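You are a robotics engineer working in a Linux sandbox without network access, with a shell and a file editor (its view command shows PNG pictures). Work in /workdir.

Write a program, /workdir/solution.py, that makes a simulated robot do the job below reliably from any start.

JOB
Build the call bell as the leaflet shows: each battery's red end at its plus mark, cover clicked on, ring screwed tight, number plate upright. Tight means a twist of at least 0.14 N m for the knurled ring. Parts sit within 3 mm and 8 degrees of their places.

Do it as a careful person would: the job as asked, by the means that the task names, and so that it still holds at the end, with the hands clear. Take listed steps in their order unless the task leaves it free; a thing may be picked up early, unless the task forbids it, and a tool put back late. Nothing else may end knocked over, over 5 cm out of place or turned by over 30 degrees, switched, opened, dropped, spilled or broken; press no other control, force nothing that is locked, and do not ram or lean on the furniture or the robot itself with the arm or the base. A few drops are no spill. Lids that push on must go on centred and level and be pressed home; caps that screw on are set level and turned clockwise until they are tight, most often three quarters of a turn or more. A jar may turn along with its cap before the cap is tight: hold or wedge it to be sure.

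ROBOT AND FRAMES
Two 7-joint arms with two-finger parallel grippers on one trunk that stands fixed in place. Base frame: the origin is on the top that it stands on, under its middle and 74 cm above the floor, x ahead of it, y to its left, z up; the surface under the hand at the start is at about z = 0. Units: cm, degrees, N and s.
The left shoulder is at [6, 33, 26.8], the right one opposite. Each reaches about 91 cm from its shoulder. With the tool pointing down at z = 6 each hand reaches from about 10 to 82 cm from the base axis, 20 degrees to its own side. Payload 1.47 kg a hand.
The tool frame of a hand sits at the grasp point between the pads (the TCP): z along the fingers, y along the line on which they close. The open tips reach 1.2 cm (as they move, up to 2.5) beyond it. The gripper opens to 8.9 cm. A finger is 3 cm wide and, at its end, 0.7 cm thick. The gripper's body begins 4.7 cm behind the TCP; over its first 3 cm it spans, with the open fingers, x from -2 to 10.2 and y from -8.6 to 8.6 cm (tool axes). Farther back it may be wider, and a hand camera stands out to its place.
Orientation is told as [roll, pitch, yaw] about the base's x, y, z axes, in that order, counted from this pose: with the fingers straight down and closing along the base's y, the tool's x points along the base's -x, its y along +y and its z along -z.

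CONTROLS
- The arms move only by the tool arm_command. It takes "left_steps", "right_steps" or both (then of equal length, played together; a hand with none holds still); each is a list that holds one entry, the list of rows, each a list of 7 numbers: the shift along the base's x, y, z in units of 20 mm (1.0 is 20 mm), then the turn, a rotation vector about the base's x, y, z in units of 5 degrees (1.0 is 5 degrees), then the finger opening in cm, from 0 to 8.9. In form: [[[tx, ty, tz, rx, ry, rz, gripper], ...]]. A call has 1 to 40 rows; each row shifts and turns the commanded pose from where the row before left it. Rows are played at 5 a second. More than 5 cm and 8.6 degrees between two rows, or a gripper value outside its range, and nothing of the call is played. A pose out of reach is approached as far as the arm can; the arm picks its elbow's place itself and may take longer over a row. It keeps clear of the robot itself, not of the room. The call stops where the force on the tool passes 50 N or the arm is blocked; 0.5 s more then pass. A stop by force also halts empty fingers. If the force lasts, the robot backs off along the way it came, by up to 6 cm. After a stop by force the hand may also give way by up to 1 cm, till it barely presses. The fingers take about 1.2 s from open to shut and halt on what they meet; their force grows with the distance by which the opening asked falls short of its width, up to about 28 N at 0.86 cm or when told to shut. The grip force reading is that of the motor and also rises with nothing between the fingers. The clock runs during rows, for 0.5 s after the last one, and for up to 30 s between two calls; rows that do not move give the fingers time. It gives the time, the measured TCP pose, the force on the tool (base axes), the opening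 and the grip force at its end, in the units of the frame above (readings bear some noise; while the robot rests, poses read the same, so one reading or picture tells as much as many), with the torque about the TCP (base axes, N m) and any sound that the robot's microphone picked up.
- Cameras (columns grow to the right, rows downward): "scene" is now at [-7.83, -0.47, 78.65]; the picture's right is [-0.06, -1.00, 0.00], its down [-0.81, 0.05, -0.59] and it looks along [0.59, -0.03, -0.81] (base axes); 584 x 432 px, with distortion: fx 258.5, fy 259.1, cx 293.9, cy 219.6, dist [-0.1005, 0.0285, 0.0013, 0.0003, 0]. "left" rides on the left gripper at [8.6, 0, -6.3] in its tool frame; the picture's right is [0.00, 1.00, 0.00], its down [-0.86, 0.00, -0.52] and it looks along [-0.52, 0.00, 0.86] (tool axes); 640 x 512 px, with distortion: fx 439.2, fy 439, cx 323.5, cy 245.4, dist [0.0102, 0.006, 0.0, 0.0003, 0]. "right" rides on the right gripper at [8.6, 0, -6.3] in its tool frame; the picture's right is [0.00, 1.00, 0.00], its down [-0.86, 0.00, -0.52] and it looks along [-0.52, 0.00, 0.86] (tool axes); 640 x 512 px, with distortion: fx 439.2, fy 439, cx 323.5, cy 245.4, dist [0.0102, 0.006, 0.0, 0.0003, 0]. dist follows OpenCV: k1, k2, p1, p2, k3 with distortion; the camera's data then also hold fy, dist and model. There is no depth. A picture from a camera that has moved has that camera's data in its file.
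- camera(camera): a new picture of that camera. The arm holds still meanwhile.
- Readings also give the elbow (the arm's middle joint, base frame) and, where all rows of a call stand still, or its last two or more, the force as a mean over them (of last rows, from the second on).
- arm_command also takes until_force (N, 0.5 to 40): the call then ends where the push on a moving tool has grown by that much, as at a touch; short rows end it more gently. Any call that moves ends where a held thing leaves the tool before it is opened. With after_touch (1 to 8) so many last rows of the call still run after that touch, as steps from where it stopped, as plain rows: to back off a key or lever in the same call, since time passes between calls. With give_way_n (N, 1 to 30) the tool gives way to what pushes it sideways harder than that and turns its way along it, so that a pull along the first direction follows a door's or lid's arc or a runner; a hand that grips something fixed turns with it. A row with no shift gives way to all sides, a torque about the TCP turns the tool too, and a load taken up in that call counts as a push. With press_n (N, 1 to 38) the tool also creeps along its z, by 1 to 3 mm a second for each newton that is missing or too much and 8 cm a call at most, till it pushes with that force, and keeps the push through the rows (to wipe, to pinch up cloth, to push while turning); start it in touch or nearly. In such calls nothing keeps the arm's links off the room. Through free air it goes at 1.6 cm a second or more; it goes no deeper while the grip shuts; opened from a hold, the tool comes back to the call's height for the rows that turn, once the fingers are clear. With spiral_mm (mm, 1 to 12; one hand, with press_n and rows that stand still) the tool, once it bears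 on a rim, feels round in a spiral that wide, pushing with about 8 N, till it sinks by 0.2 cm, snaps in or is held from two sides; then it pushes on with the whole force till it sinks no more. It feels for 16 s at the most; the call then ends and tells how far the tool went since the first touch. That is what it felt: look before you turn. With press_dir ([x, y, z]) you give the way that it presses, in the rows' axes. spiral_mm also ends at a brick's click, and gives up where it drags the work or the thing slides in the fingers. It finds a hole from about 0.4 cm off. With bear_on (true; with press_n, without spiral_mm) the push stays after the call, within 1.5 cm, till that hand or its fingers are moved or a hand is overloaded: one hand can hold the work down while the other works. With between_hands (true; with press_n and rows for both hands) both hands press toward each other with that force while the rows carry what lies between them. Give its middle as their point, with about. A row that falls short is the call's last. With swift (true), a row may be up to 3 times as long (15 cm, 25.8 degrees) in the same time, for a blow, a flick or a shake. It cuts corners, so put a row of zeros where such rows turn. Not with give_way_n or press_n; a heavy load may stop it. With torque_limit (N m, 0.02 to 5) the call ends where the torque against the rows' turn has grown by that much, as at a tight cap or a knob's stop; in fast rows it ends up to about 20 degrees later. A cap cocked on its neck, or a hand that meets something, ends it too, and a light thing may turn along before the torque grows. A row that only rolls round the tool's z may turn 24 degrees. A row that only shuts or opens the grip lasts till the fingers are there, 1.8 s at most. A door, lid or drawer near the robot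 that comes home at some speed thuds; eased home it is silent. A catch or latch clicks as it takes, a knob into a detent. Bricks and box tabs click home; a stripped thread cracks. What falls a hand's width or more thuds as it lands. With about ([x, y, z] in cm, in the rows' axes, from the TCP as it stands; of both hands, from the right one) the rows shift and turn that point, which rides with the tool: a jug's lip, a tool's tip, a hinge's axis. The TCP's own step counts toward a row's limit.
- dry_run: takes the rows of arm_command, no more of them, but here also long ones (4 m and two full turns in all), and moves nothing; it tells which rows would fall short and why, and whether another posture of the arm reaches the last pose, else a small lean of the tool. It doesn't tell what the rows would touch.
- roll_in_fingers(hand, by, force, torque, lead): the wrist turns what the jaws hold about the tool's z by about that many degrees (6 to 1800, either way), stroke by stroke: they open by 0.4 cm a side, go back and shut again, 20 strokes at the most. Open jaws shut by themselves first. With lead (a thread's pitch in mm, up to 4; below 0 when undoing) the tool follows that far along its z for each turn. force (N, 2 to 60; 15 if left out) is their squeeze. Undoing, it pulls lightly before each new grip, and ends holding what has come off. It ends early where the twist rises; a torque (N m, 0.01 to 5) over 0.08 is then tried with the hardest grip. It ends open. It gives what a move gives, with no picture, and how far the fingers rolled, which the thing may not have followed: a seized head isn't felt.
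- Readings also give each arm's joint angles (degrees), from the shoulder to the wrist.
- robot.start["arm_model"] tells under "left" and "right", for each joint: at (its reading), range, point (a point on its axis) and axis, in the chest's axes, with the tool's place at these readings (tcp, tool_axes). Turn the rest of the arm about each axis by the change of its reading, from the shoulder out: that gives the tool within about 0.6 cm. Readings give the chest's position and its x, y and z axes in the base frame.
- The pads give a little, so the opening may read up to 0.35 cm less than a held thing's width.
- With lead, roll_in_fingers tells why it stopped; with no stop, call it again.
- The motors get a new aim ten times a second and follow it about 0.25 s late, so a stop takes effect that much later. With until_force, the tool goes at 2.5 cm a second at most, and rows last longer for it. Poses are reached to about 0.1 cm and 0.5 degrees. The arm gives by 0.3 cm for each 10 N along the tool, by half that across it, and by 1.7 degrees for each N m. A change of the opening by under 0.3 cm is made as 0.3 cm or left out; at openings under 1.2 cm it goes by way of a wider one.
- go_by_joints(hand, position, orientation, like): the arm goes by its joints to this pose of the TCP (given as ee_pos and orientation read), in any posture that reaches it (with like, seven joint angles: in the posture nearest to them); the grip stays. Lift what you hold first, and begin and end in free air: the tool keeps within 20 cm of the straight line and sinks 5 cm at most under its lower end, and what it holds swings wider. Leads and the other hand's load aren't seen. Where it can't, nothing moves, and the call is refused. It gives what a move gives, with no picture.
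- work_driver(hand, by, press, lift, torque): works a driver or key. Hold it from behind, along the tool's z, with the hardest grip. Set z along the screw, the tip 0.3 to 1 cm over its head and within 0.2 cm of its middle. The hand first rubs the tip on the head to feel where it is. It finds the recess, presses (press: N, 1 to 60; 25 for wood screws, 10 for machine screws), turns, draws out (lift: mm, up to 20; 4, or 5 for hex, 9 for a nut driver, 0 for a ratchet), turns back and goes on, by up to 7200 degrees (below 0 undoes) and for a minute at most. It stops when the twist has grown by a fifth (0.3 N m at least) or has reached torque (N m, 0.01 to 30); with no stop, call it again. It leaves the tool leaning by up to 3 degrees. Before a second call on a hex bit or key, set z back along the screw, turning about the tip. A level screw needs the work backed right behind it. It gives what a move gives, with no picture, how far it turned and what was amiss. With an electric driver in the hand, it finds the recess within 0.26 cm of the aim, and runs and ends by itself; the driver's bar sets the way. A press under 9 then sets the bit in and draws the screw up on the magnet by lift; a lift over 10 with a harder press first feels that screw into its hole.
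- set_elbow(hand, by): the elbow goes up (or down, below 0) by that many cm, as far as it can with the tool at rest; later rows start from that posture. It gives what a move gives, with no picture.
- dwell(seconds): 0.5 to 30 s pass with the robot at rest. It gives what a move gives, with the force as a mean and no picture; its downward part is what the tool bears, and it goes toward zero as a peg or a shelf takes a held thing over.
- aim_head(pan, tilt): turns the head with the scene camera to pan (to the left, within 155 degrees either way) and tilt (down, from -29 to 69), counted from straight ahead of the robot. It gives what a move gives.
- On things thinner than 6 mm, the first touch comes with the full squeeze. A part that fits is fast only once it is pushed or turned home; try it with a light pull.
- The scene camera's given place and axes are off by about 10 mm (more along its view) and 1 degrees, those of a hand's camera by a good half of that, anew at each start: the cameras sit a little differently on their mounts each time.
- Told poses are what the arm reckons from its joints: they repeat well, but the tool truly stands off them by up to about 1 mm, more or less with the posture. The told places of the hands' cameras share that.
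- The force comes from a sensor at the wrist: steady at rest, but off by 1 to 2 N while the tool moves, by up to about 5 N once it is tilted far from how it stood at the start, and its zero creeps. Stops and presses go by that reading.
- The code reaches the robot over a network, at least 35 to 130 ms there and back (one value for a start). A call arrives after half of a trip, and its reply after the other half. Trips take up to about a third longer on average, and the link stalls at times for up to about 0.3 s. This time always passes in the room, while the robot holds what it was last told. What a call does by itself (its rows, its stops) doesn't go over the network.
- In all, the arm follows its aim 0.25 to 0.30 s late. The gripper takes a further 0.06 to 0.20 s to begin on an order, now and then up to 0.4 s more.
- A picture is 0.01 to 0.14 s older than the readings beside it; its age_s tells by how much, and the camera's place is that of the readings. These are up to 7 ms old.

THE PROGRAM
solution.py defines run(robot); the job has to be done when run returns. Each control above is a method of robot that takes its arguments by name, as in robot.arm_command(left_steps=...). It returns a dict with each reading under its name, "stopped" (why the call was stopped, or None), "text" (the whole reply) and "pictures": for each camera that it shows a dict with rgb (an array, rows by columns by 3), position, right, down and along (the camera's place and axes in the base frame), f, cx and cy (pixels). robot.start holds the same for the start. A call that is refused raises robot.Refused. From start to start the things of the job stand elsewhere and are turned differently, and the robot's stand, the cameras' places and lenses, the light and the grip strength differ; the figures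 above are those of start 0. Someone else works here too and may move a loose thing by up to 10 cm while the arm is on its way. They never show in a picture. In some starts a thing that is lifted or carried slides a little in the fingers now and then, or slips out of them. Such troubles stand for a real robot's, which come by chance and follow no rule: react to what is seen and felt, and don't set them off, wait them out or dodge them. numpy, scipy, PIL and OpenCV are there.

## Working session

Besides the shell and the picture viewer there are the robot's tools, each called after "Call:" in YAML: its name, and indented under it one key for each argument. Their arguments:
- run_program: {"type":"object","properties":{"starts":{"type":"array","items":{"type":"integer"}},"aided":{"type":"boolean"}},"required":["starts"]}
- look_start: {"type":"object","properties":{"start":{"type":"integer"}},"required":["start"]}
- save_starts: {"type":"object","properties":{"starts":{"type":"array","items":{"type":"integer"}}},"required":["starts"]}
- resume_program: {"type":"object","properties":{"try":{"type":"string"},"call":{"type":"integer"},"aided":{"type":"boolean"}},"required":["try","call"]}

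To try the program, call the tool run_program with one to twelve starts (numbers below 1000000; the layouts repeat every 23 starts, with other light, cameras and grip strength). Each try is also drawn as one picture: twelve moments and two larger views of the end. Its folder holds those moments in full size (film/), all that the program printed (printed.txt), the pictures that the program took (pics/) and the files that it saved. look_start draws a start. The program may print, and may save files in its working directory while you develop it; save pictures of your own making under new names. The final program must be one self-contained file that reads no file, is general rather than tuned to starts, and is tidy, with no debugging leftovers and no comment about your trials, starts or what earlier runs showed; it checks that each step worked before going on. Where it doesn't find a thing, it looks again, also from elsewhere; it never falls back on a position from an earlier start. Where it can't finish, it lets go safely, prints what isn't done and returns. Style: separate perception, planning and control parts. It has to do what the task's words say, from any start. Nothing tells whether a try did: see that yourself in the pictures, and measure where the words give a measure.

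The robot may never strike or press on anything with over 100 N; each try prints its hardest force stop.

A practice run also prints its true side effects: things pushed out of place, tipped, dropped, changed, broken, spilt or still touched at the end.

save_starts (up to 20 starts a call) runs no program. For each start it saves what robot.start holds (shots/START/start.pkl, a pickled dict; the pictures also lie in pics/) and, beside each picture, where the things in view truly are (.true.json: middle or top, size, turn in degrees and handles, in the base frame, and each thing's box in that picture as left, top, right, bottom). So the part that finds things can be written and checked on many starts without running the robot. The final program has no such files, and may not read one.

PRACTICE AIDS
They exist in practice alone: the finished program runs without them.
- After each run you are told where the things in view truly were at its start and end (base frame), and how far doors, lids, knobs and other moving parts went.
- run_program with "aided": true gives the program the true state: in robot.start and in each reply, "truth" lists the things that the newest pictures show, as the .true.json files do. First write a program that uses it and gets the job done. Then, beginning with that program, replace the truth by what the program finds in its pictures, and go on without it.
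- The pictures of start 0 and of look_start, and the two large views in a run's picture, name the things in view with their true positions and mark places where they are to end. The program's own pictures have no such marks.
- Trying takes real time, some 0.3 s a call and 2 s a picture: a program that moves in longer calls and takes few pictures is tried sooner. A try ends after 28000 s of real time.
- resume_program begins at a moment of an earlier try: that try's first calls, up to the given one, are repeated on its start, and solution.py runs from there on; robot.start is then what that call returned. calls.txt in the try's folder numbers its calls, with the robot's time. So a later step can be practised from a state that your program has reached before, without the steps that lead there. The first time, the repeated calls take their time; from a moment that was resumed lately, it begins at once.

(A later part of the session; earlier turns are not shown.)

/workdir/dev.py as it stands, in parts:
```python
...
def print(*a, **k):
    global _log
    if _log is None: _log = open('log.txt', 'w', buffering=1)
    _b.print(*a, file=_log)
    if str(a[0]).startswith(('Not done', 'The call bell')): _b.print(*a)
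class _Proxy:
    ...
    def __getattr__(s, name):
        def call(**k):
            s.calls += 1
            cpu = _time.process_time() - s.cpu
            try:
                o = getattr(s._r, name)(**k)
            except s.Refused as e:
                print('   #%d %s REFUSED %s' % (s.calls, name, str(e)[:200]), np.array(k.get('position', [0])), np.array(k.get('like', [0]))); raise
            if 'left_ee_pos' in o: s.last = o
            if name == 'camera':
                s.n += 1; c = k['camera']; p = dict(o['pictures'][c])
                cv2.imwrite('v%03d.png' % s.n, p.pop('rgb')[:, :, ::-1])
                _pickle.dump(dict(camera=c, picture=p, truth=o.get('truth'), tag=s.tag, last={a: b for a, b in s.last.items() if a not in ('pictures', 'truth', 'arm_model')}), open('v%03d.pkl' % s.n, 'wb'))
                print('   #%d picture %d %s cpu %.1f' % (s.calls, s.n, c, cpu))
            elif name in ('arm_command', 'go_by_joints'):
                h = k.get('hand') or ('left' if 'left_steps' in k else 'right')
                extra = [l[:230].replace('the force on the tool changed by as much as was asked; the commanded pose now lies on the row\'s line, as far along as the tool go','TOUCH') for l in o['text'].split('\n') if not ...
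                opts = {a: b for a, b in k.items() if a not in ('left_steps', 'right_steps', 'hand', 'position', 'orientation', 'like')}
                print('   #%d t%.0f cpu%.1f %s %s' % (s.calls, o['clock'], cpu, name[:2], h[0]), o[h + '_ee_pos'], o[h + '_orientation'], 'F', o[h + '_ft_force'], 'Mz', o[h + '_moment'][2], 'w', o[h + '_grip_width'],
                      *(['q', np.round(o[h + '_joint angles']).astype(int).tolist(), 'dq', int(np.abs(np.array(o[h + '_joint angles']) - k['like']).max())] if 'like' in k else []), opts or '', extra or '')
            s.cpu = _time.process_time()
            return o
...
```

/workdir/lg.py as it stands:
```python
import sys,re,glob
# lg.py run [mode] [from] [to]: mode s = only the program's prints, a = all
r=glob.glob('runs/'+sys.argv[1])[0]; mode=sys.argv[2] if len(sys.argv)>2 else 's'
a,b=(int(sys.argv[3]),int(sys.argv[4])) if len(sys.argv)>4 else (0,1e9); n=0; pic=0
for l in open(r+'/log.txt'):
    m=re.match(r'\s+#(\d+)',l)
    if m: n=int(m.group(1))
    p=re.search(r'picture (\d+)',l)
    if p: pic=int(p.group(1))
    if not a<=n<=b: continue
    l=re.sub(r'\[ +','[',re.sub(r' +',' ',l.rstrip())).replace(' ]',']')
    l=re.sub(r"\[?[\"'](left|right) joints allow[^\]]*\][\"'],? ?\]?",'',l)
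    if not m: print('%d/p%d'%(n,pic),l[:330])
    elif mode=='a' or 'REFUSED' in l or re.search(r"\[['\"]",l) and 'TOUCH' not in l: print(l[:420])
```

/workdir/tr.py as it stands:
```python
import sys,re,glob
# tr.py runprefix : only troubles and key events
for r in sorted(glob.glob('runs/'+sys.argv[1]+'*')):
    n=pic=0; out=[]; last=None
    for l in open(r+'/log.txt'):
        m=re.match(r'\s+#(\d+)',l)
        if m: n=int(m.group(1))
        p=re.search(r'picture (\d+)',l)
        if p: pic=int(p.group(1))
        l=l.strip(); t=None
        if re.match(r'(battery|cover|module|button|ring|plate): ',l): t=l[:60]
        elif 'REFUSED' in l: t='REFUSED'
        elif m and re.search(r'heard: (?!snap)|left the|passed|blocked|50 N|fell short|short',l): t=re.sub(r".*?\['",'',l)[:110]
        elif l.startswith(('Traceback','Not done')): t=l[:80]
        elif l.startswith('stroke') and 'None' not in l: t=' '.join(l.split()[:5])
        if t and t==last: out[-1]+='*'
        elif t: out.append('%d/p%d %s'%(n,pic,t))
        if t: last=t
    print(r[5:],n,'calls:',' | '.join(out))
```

```bash
cd /workdir && sed -i "s/ and 'joints allow' not in l\]/ and 'joints allow' not in l and not l.startswith('stops so far')]/" dev.py && sed -i "s/|50 N|/|/" tr.py && sed -i "s/    if not m: print(/    l=re.sub(r\"'stops so far[^']*',? ?\",'',l).replace('np.float64','').replace(' []','')\n    if not m: print(/" lg.py && grep -h REFUSED runs/019_*/log.txt | cut -c1-330 | awk '{k=$4 $5 $6 $7 $8 $9 $10 $11 $12 $13 $14 $15 $NF $(NF-1)} !s[k]++' | sed 's/  */ /g' | head -20; echo; python lg.py 019_start0 a 318 350 | cut -c1-200
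```

```text
 #413 go_by_joints REFUSED it found no way there; nothing moved [ 20.21 -25.79 42.01] [ 8.16 -80.98 -4.1 141.89 14.64 93.94 -34.09]
 #90 go_by_joints REFUSED it found no way there; nothing moved [15.81 20.51 9.33] [ 78.97 20.77 0.25 114.85 2.04 39.67 162.07]
 #91 go_by_joints REFUSED it found no way there; nothing moved [15.8 20.6 9.39] [ 80.01 25.29 -0.1 105.78 -1. 51.9 164.93]
 #34 go_by_joints REFUSED it found no way there; nothing moved [26.23 24.42 23.35] [ 70.1 15.9 0.16 100.55 1.59 48.61 -5.68]
 #37 go_by_joints REFUSED it found no way there; nothing moved [22.9 23.97 13.28] [ 78.29 25.12 -1.6 101.73 -14.58 47.88 -108.84]
 #44 go_by_joints REFUSED it found no way there; nothing moved [23.93 29.08 14.82] [ 77.61 50.77 -0.9 53.83 -8.17 85.02 -41.65]
 #59 go_by_joints REFUSED it found no way there; nothing moved [14.7 15.91 19.35] [ 73.18 4.64 1.23 119.02 17.95 53.9 -85.96]
 #61 go_by_joints REFUSED it found no way there; nothing moved [ 9.33 19.51 12.99] [ 79.5 16.31 1.9 114.31 19.11 49.31 -96.23]
 #62 go_by_joints REFUSED it found no way there; nothing moved [ 9.57 19.45 12.92] [ 80.14 16.28 1.65 114.26 16.56 49.13 85.85]
 #106 go_by_joints REFUSED it found no way there; nothing moved [ 9.12 15.1 18.32] [ 79.99 8.77 1.24 113.5 13.07 63.65 59.77]
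 #107 go_by_joints REFUSED it found no way there; nothing moved [ 9.37 13.19 18.32] [ 79.14 3.17 1.19 121.1 14.94 58.84 72.19]
 #124 go_by_joints REFUSED it found no way there; nothing moved [35. 19.04 15.62] [ 76.28 31.57 -4.43 90.26 -35.34 67.68 113.86]
 #194 go_by_joints REFUSED it found no way there; nothing moved [32.89 -1.24 16.21] [ 56.68 -12.78 0.32 151.87 95.33 8.45 -43.69]
 #195 go_by_joints REFUSED it found no way there; nothing moved [32.71 -1.4 16.23] [ 58.49 -12.85 -1.26 151.91 94.83 8.38 -42.98]
 #197 go_by_joints REFUSED it found no way there; nothing moved [ 30.87 -14.96 18.05] [ 65.51 2.77 -1.96 133.28 81.57 15.13 -66.09]

 #318 picture 75 left cpu 0.0
 #319 t589 cpu0.2 go l [47.75, 5.46, 15.31] [0.1, -13.0, 0.0] F [-0.5, -0.1, 0.2] Mz 0.0 w 1.89 q [33, 5, 3, 128, -13, 38, -135] dq 3
 #320 picture 76 left cpu 0.0
320/p76  refit foot [0.92 0.76] [-0.01 0.04 0. 0. 0.01 0.07]
320/p76 locate plate [49.73 5.19 4.06] yaw 95.9 tilt 2.5 [0.61 0.17]
320/p76 again plate
 #321 t591 cpu0.8 go l [35.31, 5.21, 29.19] [-0.1, -13.3, 0.0] F [-0.7, -0.3, 0.2] Mz 0.01 w 1.89 q [48, -22, 0, 131, -11, 62, -127] dq 0
 #322 picture 77 left cpu 0.0
322/p77 again plate
 #323 t594 cpu0.4 go l [50.41, 2.32, 42.79] [0.1, 15.0, 104.9] F [-0.6, -0.2, 0.0] Mz 0.03 w 1.89 q [34, 6, -4, 81, 11, 83, -46] dq 4
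 #324 picture 78 left cpu 0.0
324/p78 again plate [([42.6, -6.8, 4.0], 0.65)]
 #325 t598 cpu0.6 go l [44.92, -5.48, 15.21] [-0.1, 14.9, 29.7] F [-0.6, -0.3, 0.4] Mz -0.01 w 1.89 q [36, 23, 4, 100, 14, 64, -118] dq 2
 #326 picture 79 left cpu 0.0
 #327 t599 cpu0.4 go l [44.97, 0.92, 21.64] [-0.3, 14.9, 29.8] F [-0.6, -0.1, 0.5] Mz -0.01 w 1.89 q [31, 12, 2, 104, 14, 71, -122] dq 1
 #328 t604 cpu0.0 go l [45.15, -5.35, 15.21] [0.2, -12.9, -149.9] F [-0.6, -0.2, 0.4] Mz -0.01 w 1.89 q [41, 22, -2, 100, 14, 62, 63] dq 2
 #329 picture 80 left cpu 0.0
329/p80 locate plate [42.51 -7.2 3.94] yaw 176.1 tilt 5.0 [0.71 0.]
329/p80 again plate
 #330 t606 cpu0.7 go l [49.71, -3.05, 31.62] [0.0, 0.0, -150.1] F [-0.7, -0.2, 0.0] Mz -0.01 w 1.89 q [40, 18, -1, 79, 0, 83, 69] dq 0
 #331 picture 81 left cpu 0.0
331/p81 again plate [([54.0, -1.9, 4.4], 0.62)]
 #332 t608 cpu0.6 go l [54.31, -1.84, 16.03] [0.1, 0.0, -164.9] F [-0.8, 0.5, -0.1] Mz -0.01 w 1.89 q [36, 28, 0, 91, 0, 61, 51] dq 0
 #333 picture 82 left cpu 0.0
 #334 t610 cpu0.2 go l [53.22, 0.9, 15.6] [0.2, -13.0, -75.1] F [-0.6, -0.6, 0.1] Mz 0.02 w 1.89 q [31, 17, 0, 110, 12, 44, 128] dq 0
 #335 picture 83 left cpu 0.0
335/p83  refit foot [0.89 1.] [-0.02 -0.01 -0.01 -0. 0. -0.02]
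335/p83 locate plate [54.32 -1.84 4.3] yaw -174.0 tilt 1.3 [0.5 0.44]
335/p83 again plate
 #336 t613 cpu0.8 go l [50.55, 12.06, 29.42] [0.1, -13.2, -74.9] F [-0.7, 0.0, -0.4] Mz 0.02 w 1.89 q [25, -4, -4, 113, 12, 64, 121] dq 4
 #337 picture 84 left cpu 0.0
337/p84 again plate
 #338 t615 cpu0.3 go l [47.49, -5.79, 42.31] [-0.2, 30.7, -149.9] F [-0.6, -0.5, 0.2] Mz 0.01 w 1.89 q [57, 16, -1, 70, -30, 91, 85] dq 0
 #339 picture 85 left cpu 0.0
339/p85 again plate [([73.0, -3.3, 3.0], 0.57)]
 #340 t617 cpu0.5 go l [69.32, -4.35, 18.21] [-0.3, 15.1, -165.1] F [-0.7, -0.3, 1.0] Mz 0.0 w 1.89 q [33, 54, 2, 48, -14, 69, 53] dq 3
 #341 t619 cpu0.0 go l [70.4, -4.01, 14.26] [0.1, 14.9, -165.0] F [-0.5, -0.4, 0.4] Mz 0.0 w 1.89 q [34, 56, -2, 49, -10, 65, 52] dq 0
 #342 picture 86 left cpu 0.0
 #343 t622 cpu0.1 go l [71.58, -0.72, 14.23] [-0.1, -12.9, -59.9] F [-0.8, -0.4, 0.1] Mz 0.03 w 1.89 q [25, 54, 0, 54, 8, 62, 142] dq 0
 #344 picture 87 left cpu 0.0
344/p87 locate plate [73.12 -3.13 3.13] yaw 1.7 tilt 2.9 [0.67 0.34]
344/p87 again plate
 #345 t624 cpu0.6 go l [69.37, 10.63, 28.16] [0.1, -12.9, -74.9] F [-0.6, -0.1, 0.2] Mz 0.02 w 1.89 q [14, 37, 2, 59, 10, 78, 120] dq 1
 #346 picture 88 left cpu 0.0
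346/p88 again plate
 #347 t628 cpu0.3 go l [65.52, -5.19, 41.22] [-0.1, 31.1, -164.8] F [-0.3, 0.0, 0.2] Mz 0.01 w 1.89 q [42, 46, -3, 28, -23, 87, 53] dq 1
 #348 picture 89 left cpu 0.0
348/p89 again plate [([64.6, 6.4, 3.0], 0.64)]
348/p89 plate: the plate cannot be made out clearly
 #349 t630 cpu0.6 go l [67.13, 7.9, 14.28] [-0.1, -13.0, -150.1] F [-0.1, -0.2, -0.6] Mz -0.01 w 1.89 q [18, 55, 2, 47, 8, 86, 48] dq 0
 #350 picture 90 left cpu 0.0
```

View /workdir/runs/019_start0/film.png

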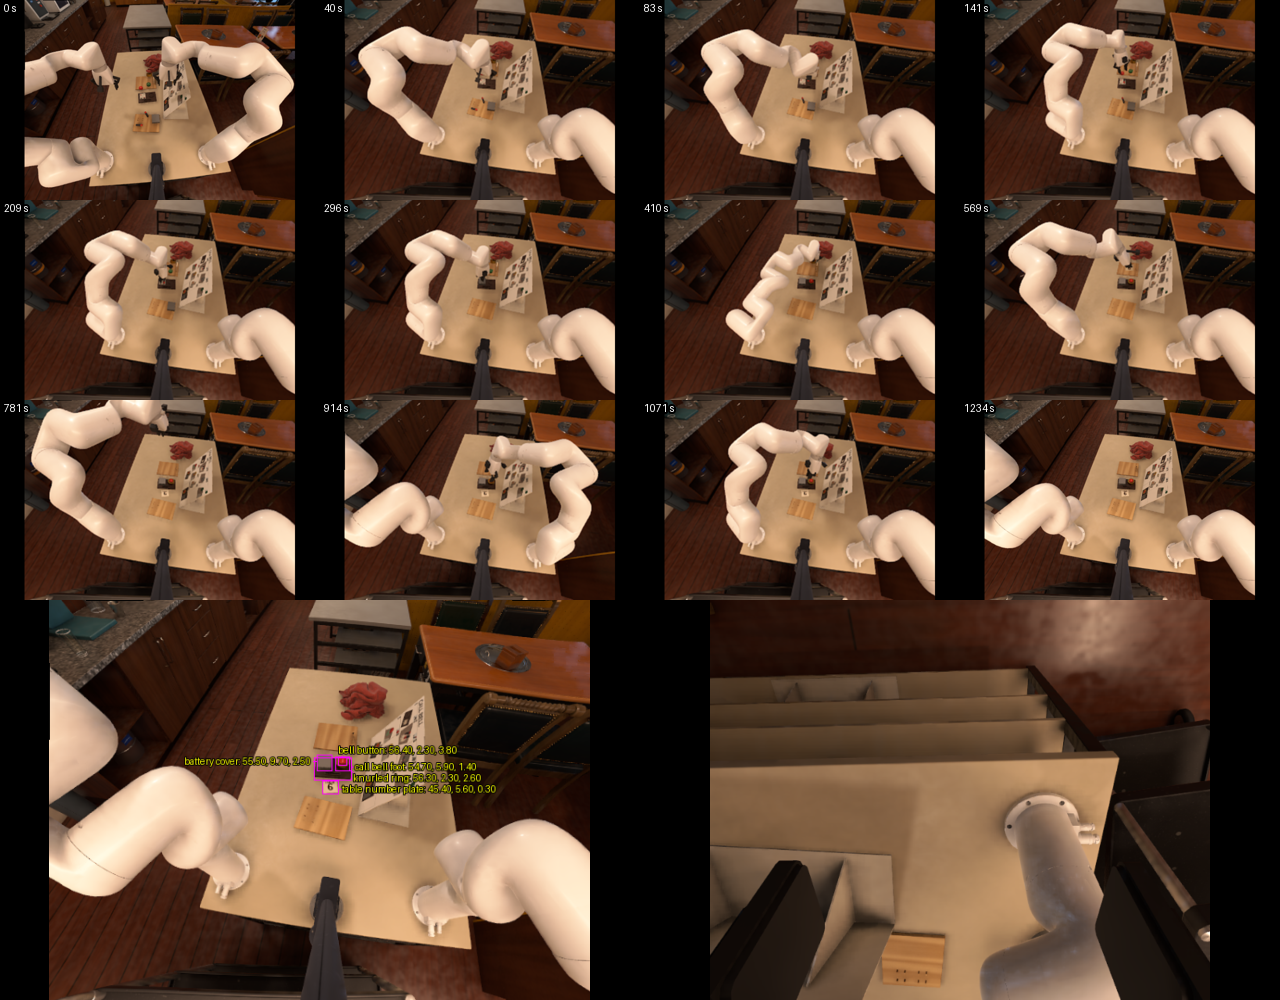

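```bash
cd /workdir && python lg.py 019_start0 a 296 318 | cut -c1-210; python - <<'E'
import cv2
ims=[cv2.imread('/workdir/runs/019_start0/v%03d.png'%i) for i in (72,73,74,75)]
cv2.imwrite('/workdir/v/a.png',cv2.hconcat([cv2.resize(i,None,fx=.6,fy=.6) for i in ims]))
E
```

```text
 #296 t553 cpu0.7 ar l [72.71, 2.19, 15.21] [0.1, -12.9, -75.1] F [-0.4, -0.3, 0.5] Mz 0.02 w 1.83
 #297 t556 cpu0.0 go l [72.08, -0.62, 13.08] [0.2, 23.7, -178.5] F [-0.5, 0.0, 0.3] Mz 0.0 w 1.83 q [31, 46, -2, 73, -16, 41, 42] dq 0
 #298 picture 71 left cpu 0.0
298/p71  check plate 0.79 [0.04 0.01 0. -0.03 -0. 0.14]
 #299 t558 cpu0.0 ar l [73.5, -0.56, 10.23] [0.1, 24.1, -178.4] F [-0.2, -0.1, 0.2] Mz 0.01 w 1.83 {'until_force': 12}
 #300 t560 cpu0.0 ar l [73.36, -0.49, 7.43] [0.1, 23.8, -178.2] F [-0.4, 0.1, 0.5] Mz 0.01 w 1.83 {'until_force': 5}
 #301 t562 cpu0.0 ar l [73.39, -0.6, 7.41] [0.1, 23.8, -178.2] F [-0.3, -0.2, 0.4] Mz 0.02 w 0.48
 #302 t564 cpu0.0 ar l [73.4, -0.51, 10.22] [0.1, 23.8, -178.2] F [-0.8, -0.2, 0.1] Mz 0.02 w 0.48
 #303 t565 cpu0.0 ar l [72.84, -0.64, 11.64] [0.1, 23.8, -178.2] F [-0.2, -0.1, 0.0] Mz 0.01 w 0.48
 #304 picture 72 left cpu 0.0
304/p72  load plate [0.92 0.88 0.96 0.68] change [-0.74 -0.03 1.43 0.18 1.56 1.36] score 0.73
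304/p72  placing 0.7
 #305 t569 cpu0.5 go l [54.8, 5.18, 22.17] [-9.0, 27.6, 94.9] F [-0.3, -0.5, 0.3] Mz 0.06 w 0.48 q [20, 5, 5, 120, 32, 37, -81] dq 3
 #306 t570 cpu0.0 go l [50.89, 5.32, 13.2] [0.6, 22.4, 97.4] F [-0.4, -0.2, 0.4] Mz 0.03 w 0.48 q [21, 12, 6, 124, 31, 36, -80] dq 2
 #307 picture 73 left cpu 0.0
307/p73  load plate [0.99 0.77 0.82 0.66] change [-0.01 -0.02 -0. -0.02 0.2 -0.04] score 0.64
307/p73  foot [0.9 0.85] change [0.02 0.01 0. -0. -0.01 -0.06]
 #308 t572 cpu0.3 ar l [50.89, 5.21, 13.18] [0.6, 22.4, 97.4] F [-0.5, -0.2, 0.3] Mz 0.04 w 0.48 {'until_force': 12}
 #309 t574 cpu0.0 ar l [50.89, 5.17, 11.03] [1.1, 22.0, 97.1] F [-0.3, -0.6, 0.6] Mz 0.03 w 0.48 {'until_force': 12}
 #310 t575 cpu0.0 ar l [50.76, 5.3, 11.0] [0.5, 22.4, 97.4] F [-0.7, -0.1, 0.0] Mz 0.05 w 0.48 {'until_force': 12}
 #311 t576 cpu0.0 ar l [50.89, 5.21, 10.96] [0.5, 22.4, 97.5] F [-0.6, -0.3, 0.1] Mz 0.04 w 0.48 {'until_force': 12}
 #312 picture 74 left cpu 0.0
312/p74  load plate [0.54 0.79 0. 0.] change [-0.34 0.02 0.88 -0.75 0.19 0.3] score 0.69
312/p74  foot [0.95 0.9] change [0. -0.02 0.01 -0.01 0.01 -0.08]
 #313 t577 cpu0.3 ar l [50.79, 5.21, 11.73] [0.6, 21.9, 97.5] F [-0.4, -0.3, 0.1] Mz 0.03 w 0.48 {'until_force': 12}
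 #314 t581 cpu0.0 ar l [50.76, 5.16, 10.2] [0.0, 21.9, 97.3] F [-0.3, 0.0, 0.1] Mz 0.03 w 0.48 {'until_force': 4.5}
314/p74  first touch -0.22
 #315 t582 cpu0.0 ar l [50.75, 5.17, 10.18] [0.0, 21.9, 97.3] F [-0.3, -0.1, 0.2] Mz 0.02 w 1.89
 #316 t584 cpu0.0 ar l [50.74, 5.22, 14.58] [-0.2, 22.0, 97.3] F [-0.6, -0.5, 0.3] Mz 0.04 w 1.89
 #317 t586 cpu0.4 go l [50.77, 8.15, 15.49] [0.0, 14.9, 90.1] F [-0.4, -0.5, -0.1] Mz 0.01 w 1.89 q [21, 9, 4, 121, 18, 45, -78] dq 2
 #318 picture 75 left cpu 0.0
```

View /workdir/v/a.png

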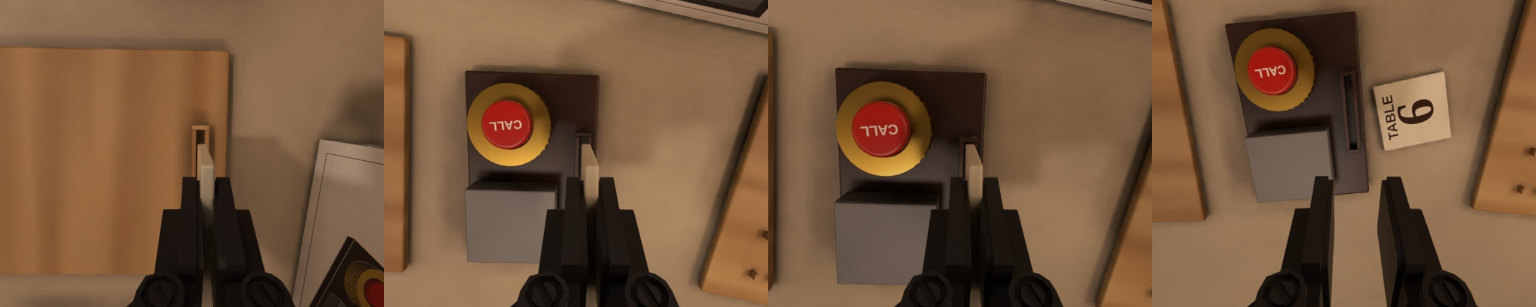

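```bash
cd /workdir && for s in 0 1 2 3 6 8 10 14; do python lg.py 019_start$s s | python -c "
import sys,re
for l in sys.stdin:
    m=re.search(r'load .*change \[(.*)\] score (.*)',l)
    if m:
        v=[float(x) for x in m.group(1).split()]
        if max(map(abs,v[:3]))>.2 or max(map(abs,v[3:]))>3 or float(m.group(2))<.5: print($s,l.strip())
"; done; python lg.py 019_start1 a 33 60 | cut -c1-170 | grep -v "go l\|picture"
```

```text
0 238/p61  load ring [0.85 0.83 0.86 0.8] change [-0.1 -0.01 -0.11 -0.11 -5.75 0.5] score 0.81
0 304/p72  load plate [0.92 0.88 0.96 0.68] change [-0.74 -0.03 1.43 0.18 1.56 1.36] score 0.73
0 312/p74  load plate [0.54 0.79 0. 0.] change [-0.34 0.02 0.88 -0.75 0.19 0.3] score 0.69
1 50/p17  load battery [0.98 0.68 0.68 0.68] change [0.03 0.01 -0.01 -0.01 -0.12 -0.01] score 0.00
1 53/p18  load battery [0.95 0.58 0.6 0.26] change [0.02 0.01 -0.01 -0.01 -0.15 -0.02] score 0.00
1 346/p81  load plate [0.7 0.71 0.31 0.3] change [0.27 0.03 0.7 0.98 5.54 -0.82] score 0.68
1 369/p86  load plate [0.74 0.56 0.56 0.86] change [-1.95 -0.12 3.55 0.68 -24.97 -0.35] score 0.75
1 371/p87  load plate [0.52 0.59 0.76 0.76] change [0.72 0.15 -1.65 -0.42 -1.33 -0.1] score 0.71
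1 396/p92  load plate [0.76 0.78 0.62 0.61] change [-0.3 0.03 0.3 0.38 -11.24 -0.47] score 0.73
1 401/p94  load plate [0.62 0.79 0.71 0.71] change [0.06 0.02 0.35 -0.59 -0.28 0.24] score 0.70
1 418/p98  load plate [0.44 0.83 0.69 0.49] change [-0.36 0.03 0.37 0.34 -11.71 -0.46] score 0.73
1 423/p100  load plate [0.74 0.75 0.74 0.77] change [-0.47 0.01 1.13 -0.35 -13.23 -0.04] score 0.72
1 441/p104  load plate [0.67 0.88 0.62 0.58] change [-0.54 -0.04 0.64 0.44 -14. 0.84] score 0.71
2 58/p20  load battery [1.03 0.85 0.63 0.65] change [-0.04 -0.02 0.02 -0.01 0.03 -0.03] score 0.00
3 217/p57  load button [0.72 0.81 0.79 0.55] change [-0.14 -0.02 0.15 -0.01 -9.34 -0.49] score 0.63
3 220/p58  load button [0.5 0.8 0.81 0.78] change [0.18 0. -0.18 -0.47 3.2 0.02] score 0.67
3 244/p63  load button [0.45 0.94 0.94 0.95] change [0.07 -0.02 0.13 0.24 7.4 -0.98] score 0.71
3 266/p69  load button [0.54 0.77 0.84 0.68] change [-0.21 0.02 0.15 -0.81 6.02 2.06] score 0.64
3 268/p70  load button [0.83 0.95 0.94 0.7] change [0.21 -0.03 -0.16 -0.02 3.66 -0.3] score 0.70
3 289/p75  load button [0.43 0.97 0.97 0.97] change [0.04 -0.03 -0.02 -0.05 6.8 -0.28] score 0.84
8 78/p24  load battery [0.95 0.91 0.91 0.94] change [-0.04 0.04 0.02 -0.03 -0.41 -0.07] score 0.00
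8 81/p25  load battery [0.95 0.91 0.32 0.56] change [-0.05 0.04 0.02 -0. -0.25 -0.01] score 0.00
8 83/p26  load battery [0.95 0.86 0.88 0.38] change [-0.05 0.03 0.02 0. -0.32 0.] score 0.00
8 217/p58  load button [0.6 0.75 0.77 0.54] change [-0.34 0.03 0.23 0.33 -17.19 0.08] score 0.66
8 220/p59  load button [0.8 0.89 0.9 0.83] change [0.33 0.05 -0.48 -0.5 -4.84 0.94] score 0.67
10 105/p31  load battery [0.8 0.8 0.8 0.84] change [-0.01 0.03 0.08 -0.39 3.48 -0.33] score 0.71
10 221/p59  load button [0.8 0.83 0.83 0.37] change [-0.16 0.02 0.22 0.11 -1.75 0.36] score 0.53
 #33 t69 cpu0.0 ar l [22.08, 8.7, 5.82] [0.5, -24.5, 98.0] F [-0.4, 0.9, -0.8] Mz 0.0 w 2.24 {'until_force': 12}
 #34 t72 cpu0.0 ar l [22.09, 8.7, 3.02] [-0.1, -24.9, 98.2] F [-0.7, 0.9, -0.7] Mz -0.03 w 2.24 {'until_force': 5}
 #35 t73 cpu0.0 ar l [22.08, 8.7, 3.02] [-0.1, -24.9, 98.3] F [-0.8, 0.9, -0.5] Mz -0.03 w 1.41
 #36 t74 cpu0.0 ar l [22.02, 8.8, 5.84] [-0.1, -24.9, 98.3] F [-0.5, 0.9, -1.0] Mz 0.0 w 1.41
 #37 t76 cpu0.0 ar l [22.18, 7.99, 7.31] [-0.1, -24.9, 98.2] F [-0.7, 1.2, -0.7] Mz -0.03 w 0.0 ['stopped in row 3 (left hand): the held thing left the tool; the commande
37/p13 battery: the battery slipped out of the fingers
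41/p15 locate battery [22.33 8.05 0.69] yaw 98.8 tilt 0.0 [0.75 0.81]
41/p15  misfit 29.54 -1.71 110.5
41/p15  misfit 28.85 -1.71 69.5
41/p15 plans [('left', (5.6), 1.5), ('left', (6.1), 2.0), ('left', (6.3), 1.0), ('left', (6.6), 2.5)]
 #42 t85 cpu3.7 ar l [24.98, 8.93, 11.89] [-0.1, -13.1, -165.0] F [-0.4, -0.8, 0.3] Mz -0.01 w 2.27
44/p16  check battery 0.86 [0.01 -0.01 -0. -0.19 -0.03 -0.02]
 #45 t89 cpu0.0 ar l [22.31, 7.91, 5.85] [-0.4, -24.6, 99.2] F [-0.6, 0.9, -1.0] Mz -0.01 w 2.27 {'until_force': 12}
 #46 t92 cpu0.0 ar l [22.35, 7.91, 3.03] [0.2, -24.7, 98.4] F [-0.5, 0.9, -0.5] Mz -0.02 w 2.27 {'until_force': 5}
 #47 t93 cpu0.0 ar l [22.35, 7.91, 3.03] [0.2, -24.7, 98.4] F [-0.5, 0.9, -0.5] Mz -0.02 w 1.41
 #48 t95 cpu0.0 ar l [22.35, 7.93, 5.9] [0.1, -25.0, 99.0] F [-0.5, 0.9, -1.0] Mz -0.02 w 1.41
 #49 t96 cpu0.0 ar l [22.47, 7.28, 7.29] [0.1, -24.6, 98.5] F [-0.3, 1.0, -1.0] Mz 0.0 w 1.41
50/p17  load battery [0.98 0.68 0.68 0.68] change [0.03 0.01 -0.01 -0.01 -0.12 -0.01] score 0.00
50/p17 battery: the battery cannot be made out in the fingers
50/p17  placing 0.8
53/p18  load battery [0.95 0.58 0.6 0.26] change [0.02 0.01 -0.01 -0.01 -0.15 -0.02] score 0.00
53/p18 battery: the battery cannot be made out in the fingers
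53/p18  placing 0.6
 #56 t105 cpu0.0 ar l [53.54, 27.94, 4.0] [0.1, -25.1, 168.3] F [-0.4, -0.9, 0.1] Mz -0.04 w 1.41 {'until_force': 4.5}
 #57 t108 cpu0.0 ar l [53.54, 27.93, 3.04] [0.1, -25.1, 168.3] F [-0.5, -0.7, 0.7] Mz -0.03 w 1.41 {'until_force': 4.5} ['stopped in row 9 (left hand): TOUCHt']
 #58 t109 cpu0.0 ar l [53.54, 27.93, 3.03] [0.1, -25.1, 168.3] F [-0.7, -0.6, 0.3] Mz -0.03 w 1.95
 #59 t110 cpu0.0 ar l [53.52, 27.93, 6.29] [0.1, -25.0, 168.3] F [-0.7, -0.4, -0.1] Mz -0.03 w 1.95
```

```bash
cd /workdir && python lg.py 019_start3 s 200 305 | cut -c1-130 | grep -v "foot \|board\|plans"; echo; python lg.py 019_start8 s 200 256 | cut -c1-130 | grep -v "foot \|board\|plans" | uniq; python - <<'E'
import cv2,numpy as np
def c(r,i): 
    im=cv2.imread('/workdir/runs/019_start%d/v%03d.png'%(r,i))[150:450,170:470]; im=(255*(im/255)**.7).astype(np.uint8); cv2.putText(im,'%d/%d'%(r,i),(4,16),0,.6,(255,255,0),1); return im
cv2.imwrite('/workdir/v/a.png',cv2.vconcat([cv2.hconcat([c(3,i) for i in (55,56,57,58,63)]),cv2.hconcat([c(8,i) for i in (56,57,58,59,60)])]))
E
```

```text
202/p53 locate module [52.68 18.24 2.41] yaw 68.6 tilt 0.5 [0.75 0.76]
202/p53  misfit 0.07 -0.03 0.5
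207/p55 locate button [78.89 13.9 1.73] yaw 4.9 tilt 0.0 [0.81 0.72]
207/p55  misfit 26.54 -2.00 0.0
211/p56  check button 0.91 [0. 0.06 -0. -0. 0.04 0.]
217/p57  load button [0.72 0.81 0.79 0.55] change [-0.14 -0.02 0.15 -0.01 -9.34 -0.49] score 0.63
217/p57  placing 0.5
220/p58  load button [0.5 0.8 0.81 0.78] change [0.18 0. -0.18 -0.47 3.2 0.02] score 0.67
225/p59  load button [0.86 0.76 0.81 0.8] change [-0.01 0.03 -0. 0. 0.05 0.] score 0.67
229/p59  first touch 0.25
235/p61 locate button [52.69 18.11 3.82] yaw -21.1 tilt 7.8 [0.8 0.74]
235/p61  misfit 0.08 0.08 7.8
238/p62  check button 0.69 [0.02 0.02 -0. 0.03 0.02 0.17]
244/p63  load button [0.45 0.94 0.94 0.95] change [0.07 -0.02 0.13 0.24 7.4 -0.98] score 0.71
244/p63  placing 0.1
246/p64  load button [1.07 0.97 0.97 0.97] change [-0. -0.01 0. 0. 0.05 -0.] score 0.71
248/p65  load button [1.02 0.97 0.97 0.4] change [0. -0.01 -0. 0.01 -0.11 -0.] score 0.69
251/p65  first touch 0.00
257/p67 locate button [52.57 18.13 3.72] yaw -18.6 tilt 11.0 [0.7 0.8]
257/p67  misfit 0.14 -0.02 11.0
260/p68  check button 0.79 [-0.07 -0.02 0. -0.02 -0.04 -0.28]
266/p69  load button [0.54 0.77 0.84 0.68] change [-0.21 0.02 0.15 -0.81 6.02 2.06] score 0.64
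266/p69  placing 0.1
268/p70  load button [0.83 0.95 0.94 0.7] change [0.21 -0.03 -0.16 -0.02 3.66 -0.3] score 0.70
272/p71  load button [0.93 0.83 0.88 0.78] change [0. 0.02 -0. -0.01 -0.22 0.] score 0.58
274/p71  first touch 0.03
280/p73 locate button [52.84 18.07 3.7] yaw -22.2 tilt 8.7 [0.77 0.8]
280/p73  misfit 0.16 -0.04 8.7
283/p74  check button 0.83 [-0.01 0.01 0. -0. -0. -0.01]
289/p75  load button [0.43 0.97 0.97 0.97] change [0.04 -0.03 -0.02 -0.05 6.8 -0.28] score 0.84
289/p75  placing 0.0
291/p76  load button [1.07 0.97 0.97 0.97] change [-0. -0. 0. 0. -0.03 -0.] score 0.82
293/p77  load button [1.07 0.97 0.97 0.97] change [0. -0. -0. 0. -0.12 -0.] score 0.80
297/p77  first touch -0.01
303/p79 locate button [52.69 18.15 3.67] yaw -20.9 tilt 3.5 [0.78 0.7]
303/p79  misfit 0.03 -0.07 3.5

204/p54 locate module [48.04 3.5 2.38] yaw -16.7 tilt 0.4 [0.79 0.8]
204/p54  misfit 0.07 -0.06 0.4
208/p56 locate button [78.25 14.04 1.73] yaw -178.8 tilt 0.0 [0.8 0.81]
208/p56  misfit 32.00 -2.00 0.0
210/p57  check button 0.93 [-0.02 -0.06 -0. -0.01 0.04 0.]
217/p58  load button [0.6 0.75 0.77 0.54] change [-0.34 0.03 0.23 0.33 -17.19 0.08] score 0.66
217/p58  placing 0.6
220/p59  load button [0.8 0.89 0.9 0.83] change [0.33 0.05 -0.48 -0.5 -4.84 0.94] score 0.67
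225/p60  load button [0.89 0.94 0.98 0.94] change [0.04 -0.03 -0.05 0.34 -0.94 0.67] score 0.77
232/p60  first touch 0.84
233/p60 button: it did not go into its seat
233/p60  placing 2.4
235/p61  load button [0.88 0.78 0.8 0.74] change [-0.01 0.01 -0.01 -0.01 0.17 -0.] score 0.70
238/p62  load button [1.03 0.95 1. 0.97] change [-0.01 -0.03 -0.01 0. -0.36 -0.] score 0.67
243/p62  first touch 0.83
244/p62 button: it did not go into its seat
244/p62  placing 2.5
246/p63  load button [1.03 0.88 0.94 0.84] change [0.01 0.02 0.01 -0.01 0.2 -0.] score 0.71
248/p64  load button [0.89 0.96 0.96 0.8] change [0.03 -0.01 -0.05 -0.83 -1.31 -0.14] score 0.73
253/p64  first touch 0.88
254/p64 button: it did not go into its seat
254/p64  placing 2.9
254/p64 button: there is no free place for it
254/p64  placing 2.9
254/p64 button: there is no free place for it
254/p64  placing 2.9
254/p64 button: there is no free place for it
254/p64  placing 2.9
254/p64 button: there is no free place for it
254/p64  placing 2.9
254/p64 button: there is no free place for it
254/p64  placing 2.9
254/p64 button: there is no free place for it
254/p64  placing 2.9
254/p64 button: there is no free place for it
254/p64  placing 2.9
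254/p64 button: there is no free place for it
254/p64  placing 2.9
254/p64 button: there is no free place for it
254/p64 Not done: button, ring, plate (the button could not be fitted)
```

View /workdir/v/a.png

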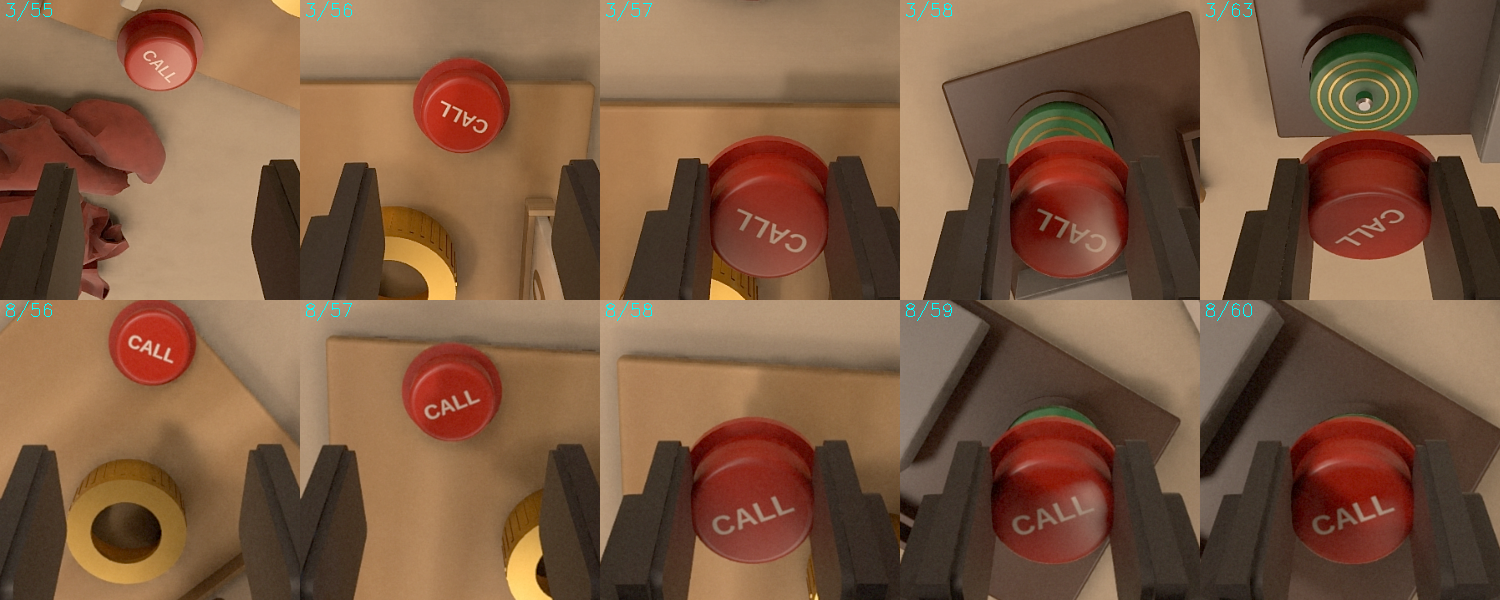

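```bash
cd /workdir && python lg.py 019_start1 s 328 462 | cut -c1-120 | grep -v "foot \|board\|plans\|placing\|misfit" | uniq | head -40; python - <<'E'
import cv2,numpy as np
def c(r,i): 
    im=cv2.imread('/workdir/runs/019_start%d/v%03d.png'%(r,i))[170:470,250:400]; im=(255*(im/255)**.7).astype(np.uint8); cv2.putText(im,'%d/%d'%(r,i),(4,16),0,.6,(255,255,0),1); return im
cv2.imwrite('/workdir/v/a.png',cv2.resize(cv2.hconcat([c(1,i) for i in (80,81,82,86,87)]+[c(0,i) for i in (72,73,74)]),None,fx=1.3,fy=1.3))
E
```

```text
332/p78 locate plate [76.71 4.81 3.9] yaw -172.7 tilt 0.5 [0.82 0.69]
335/p79  check plate 0.81 [0.04 0.09 0. 0.17 0.04 -0.69]
343/p80  load plate [0.86 0.68 0. 0.] change [0.04 0.08 0.02 -0.02 -0.02 0.07] score 0.51
346/p81  load plate [0.7 0.71 0.31 0.3] change [0.27 0.03 0.7 0.98 5.54 -0.82] score 0.68
351/p82  load plate [0.65 0.65 0.17 0.3] change [0.03 -0.06 0.01 -0.02 0.21 -0.03] score 0.60
355/p82  first touch 0.10
361/p84 locate plate [57.06 12.43 4.81] yaw -103.8 tilt 10.1 [0.72 0.79]
363/p85  check plate 0.93 [-0.03 0.06 0. 0. 0.02 -0.19]
369/p86  load plate [0.74 0.56 0.56 0.86] change [-1.95 -0.12 3.55 0.68 -24.97 -0.35] score 0.75
371/p87  load plate [0.52 0.59 0.76 0.76] change [0.72 0.15 -1.65 -0.42 -1.33 -0.1] score 0.71
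374/p88  load plate [0.88 0.74 0.65 0.77] change [-0.15 -0.01 -0.07 -0.07 0.2 0.08] score 0.73
381/p88  first touch -0.17
387/p90 locate plate [56.86 11.96 4.81] yaw -102.8 tilt 9.8 [0.73 0.76]
389/p91  check plate 1.00 [0.06 0.03 0. 0. -0.04 0.07]
396/p92  load plate [0.76 0.78 0.62 0.61] change [-0.3 0.03 0.3 0.38 -11.24 -0.47] score 0.73
398/p93  load plate [0.75 0.65 0.61 0.61] change [0. -0.02 0. -0.04 0.16 -0.21] score 0.70
401/p94  load plate [0.62 0.79 0.71 0.71] change [0.06 0.02 0.35 -0.59 -0.28 0.24] score 0.70
404/p94  first touch -0.13
410/p96 locate plate [56.86 11.83 4.77] yaw -103.7 tilt 9.6 [0.78 0.79]
412/p97  check plate 0.92 [0.05 0.03 0. -0.07 -0.1 0.45]
418/p98  load plate [0.44 0.83 0.69 0.49] change [-0.36 0.03 0.37 0.34 -11.71 -0.46] score 0.73
420/p99  load plate [0.95 0.81 0.68 0.68] change [0.01 -0.01 0. -0.08 0.01 -0.] score 0.70
423/p100  load plate [0.74 0.75 0.74 0.77] change [-0.47 0.01 1.13 -0.35 -13.23 -0.04] score 0.72
425/p100  first touch -0.27
431/p102 locate plate [56.99 12.26 4.84] yaw -103.0 tilt 10.7 [0.74 0.81]
433/p103  check plate 0.90 [-0.03 -0.07 0. -0.02 -0.01 0.01]
441/p104  load plate [0.67 0.88 0.62 0.58] change [-0.54 -0.04 0.64 0.44 -14. 0.84] score 0.71
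444/p105  load plate [0.77 0.62 0.7 0.56] change [0.01 -0.05 0. -0.05 0.25 0.14] score 0.60
448/p106  load plate [0.72 0.66 0.65 0.64] change [-0.01 -0.04 -0. -0.08 0.18 0.22] score 0.60
452/p106  first touch 0.93
 #453 t713 cpu0.0 ar l [57.35, 13.33, 7.98] [1.0, 12.6, 78.0] F [0.0, -0.1, 1.3] Mz -0.03 w 0.48 {'press_n': 16, 'press_
454/p106  after spiral -0.11
460/p108 locate plate [56.94 12.2 4.33] yaw -103.3 tilt 0.4 [0.76 0.82]
460/p108 The call bell is built.
```

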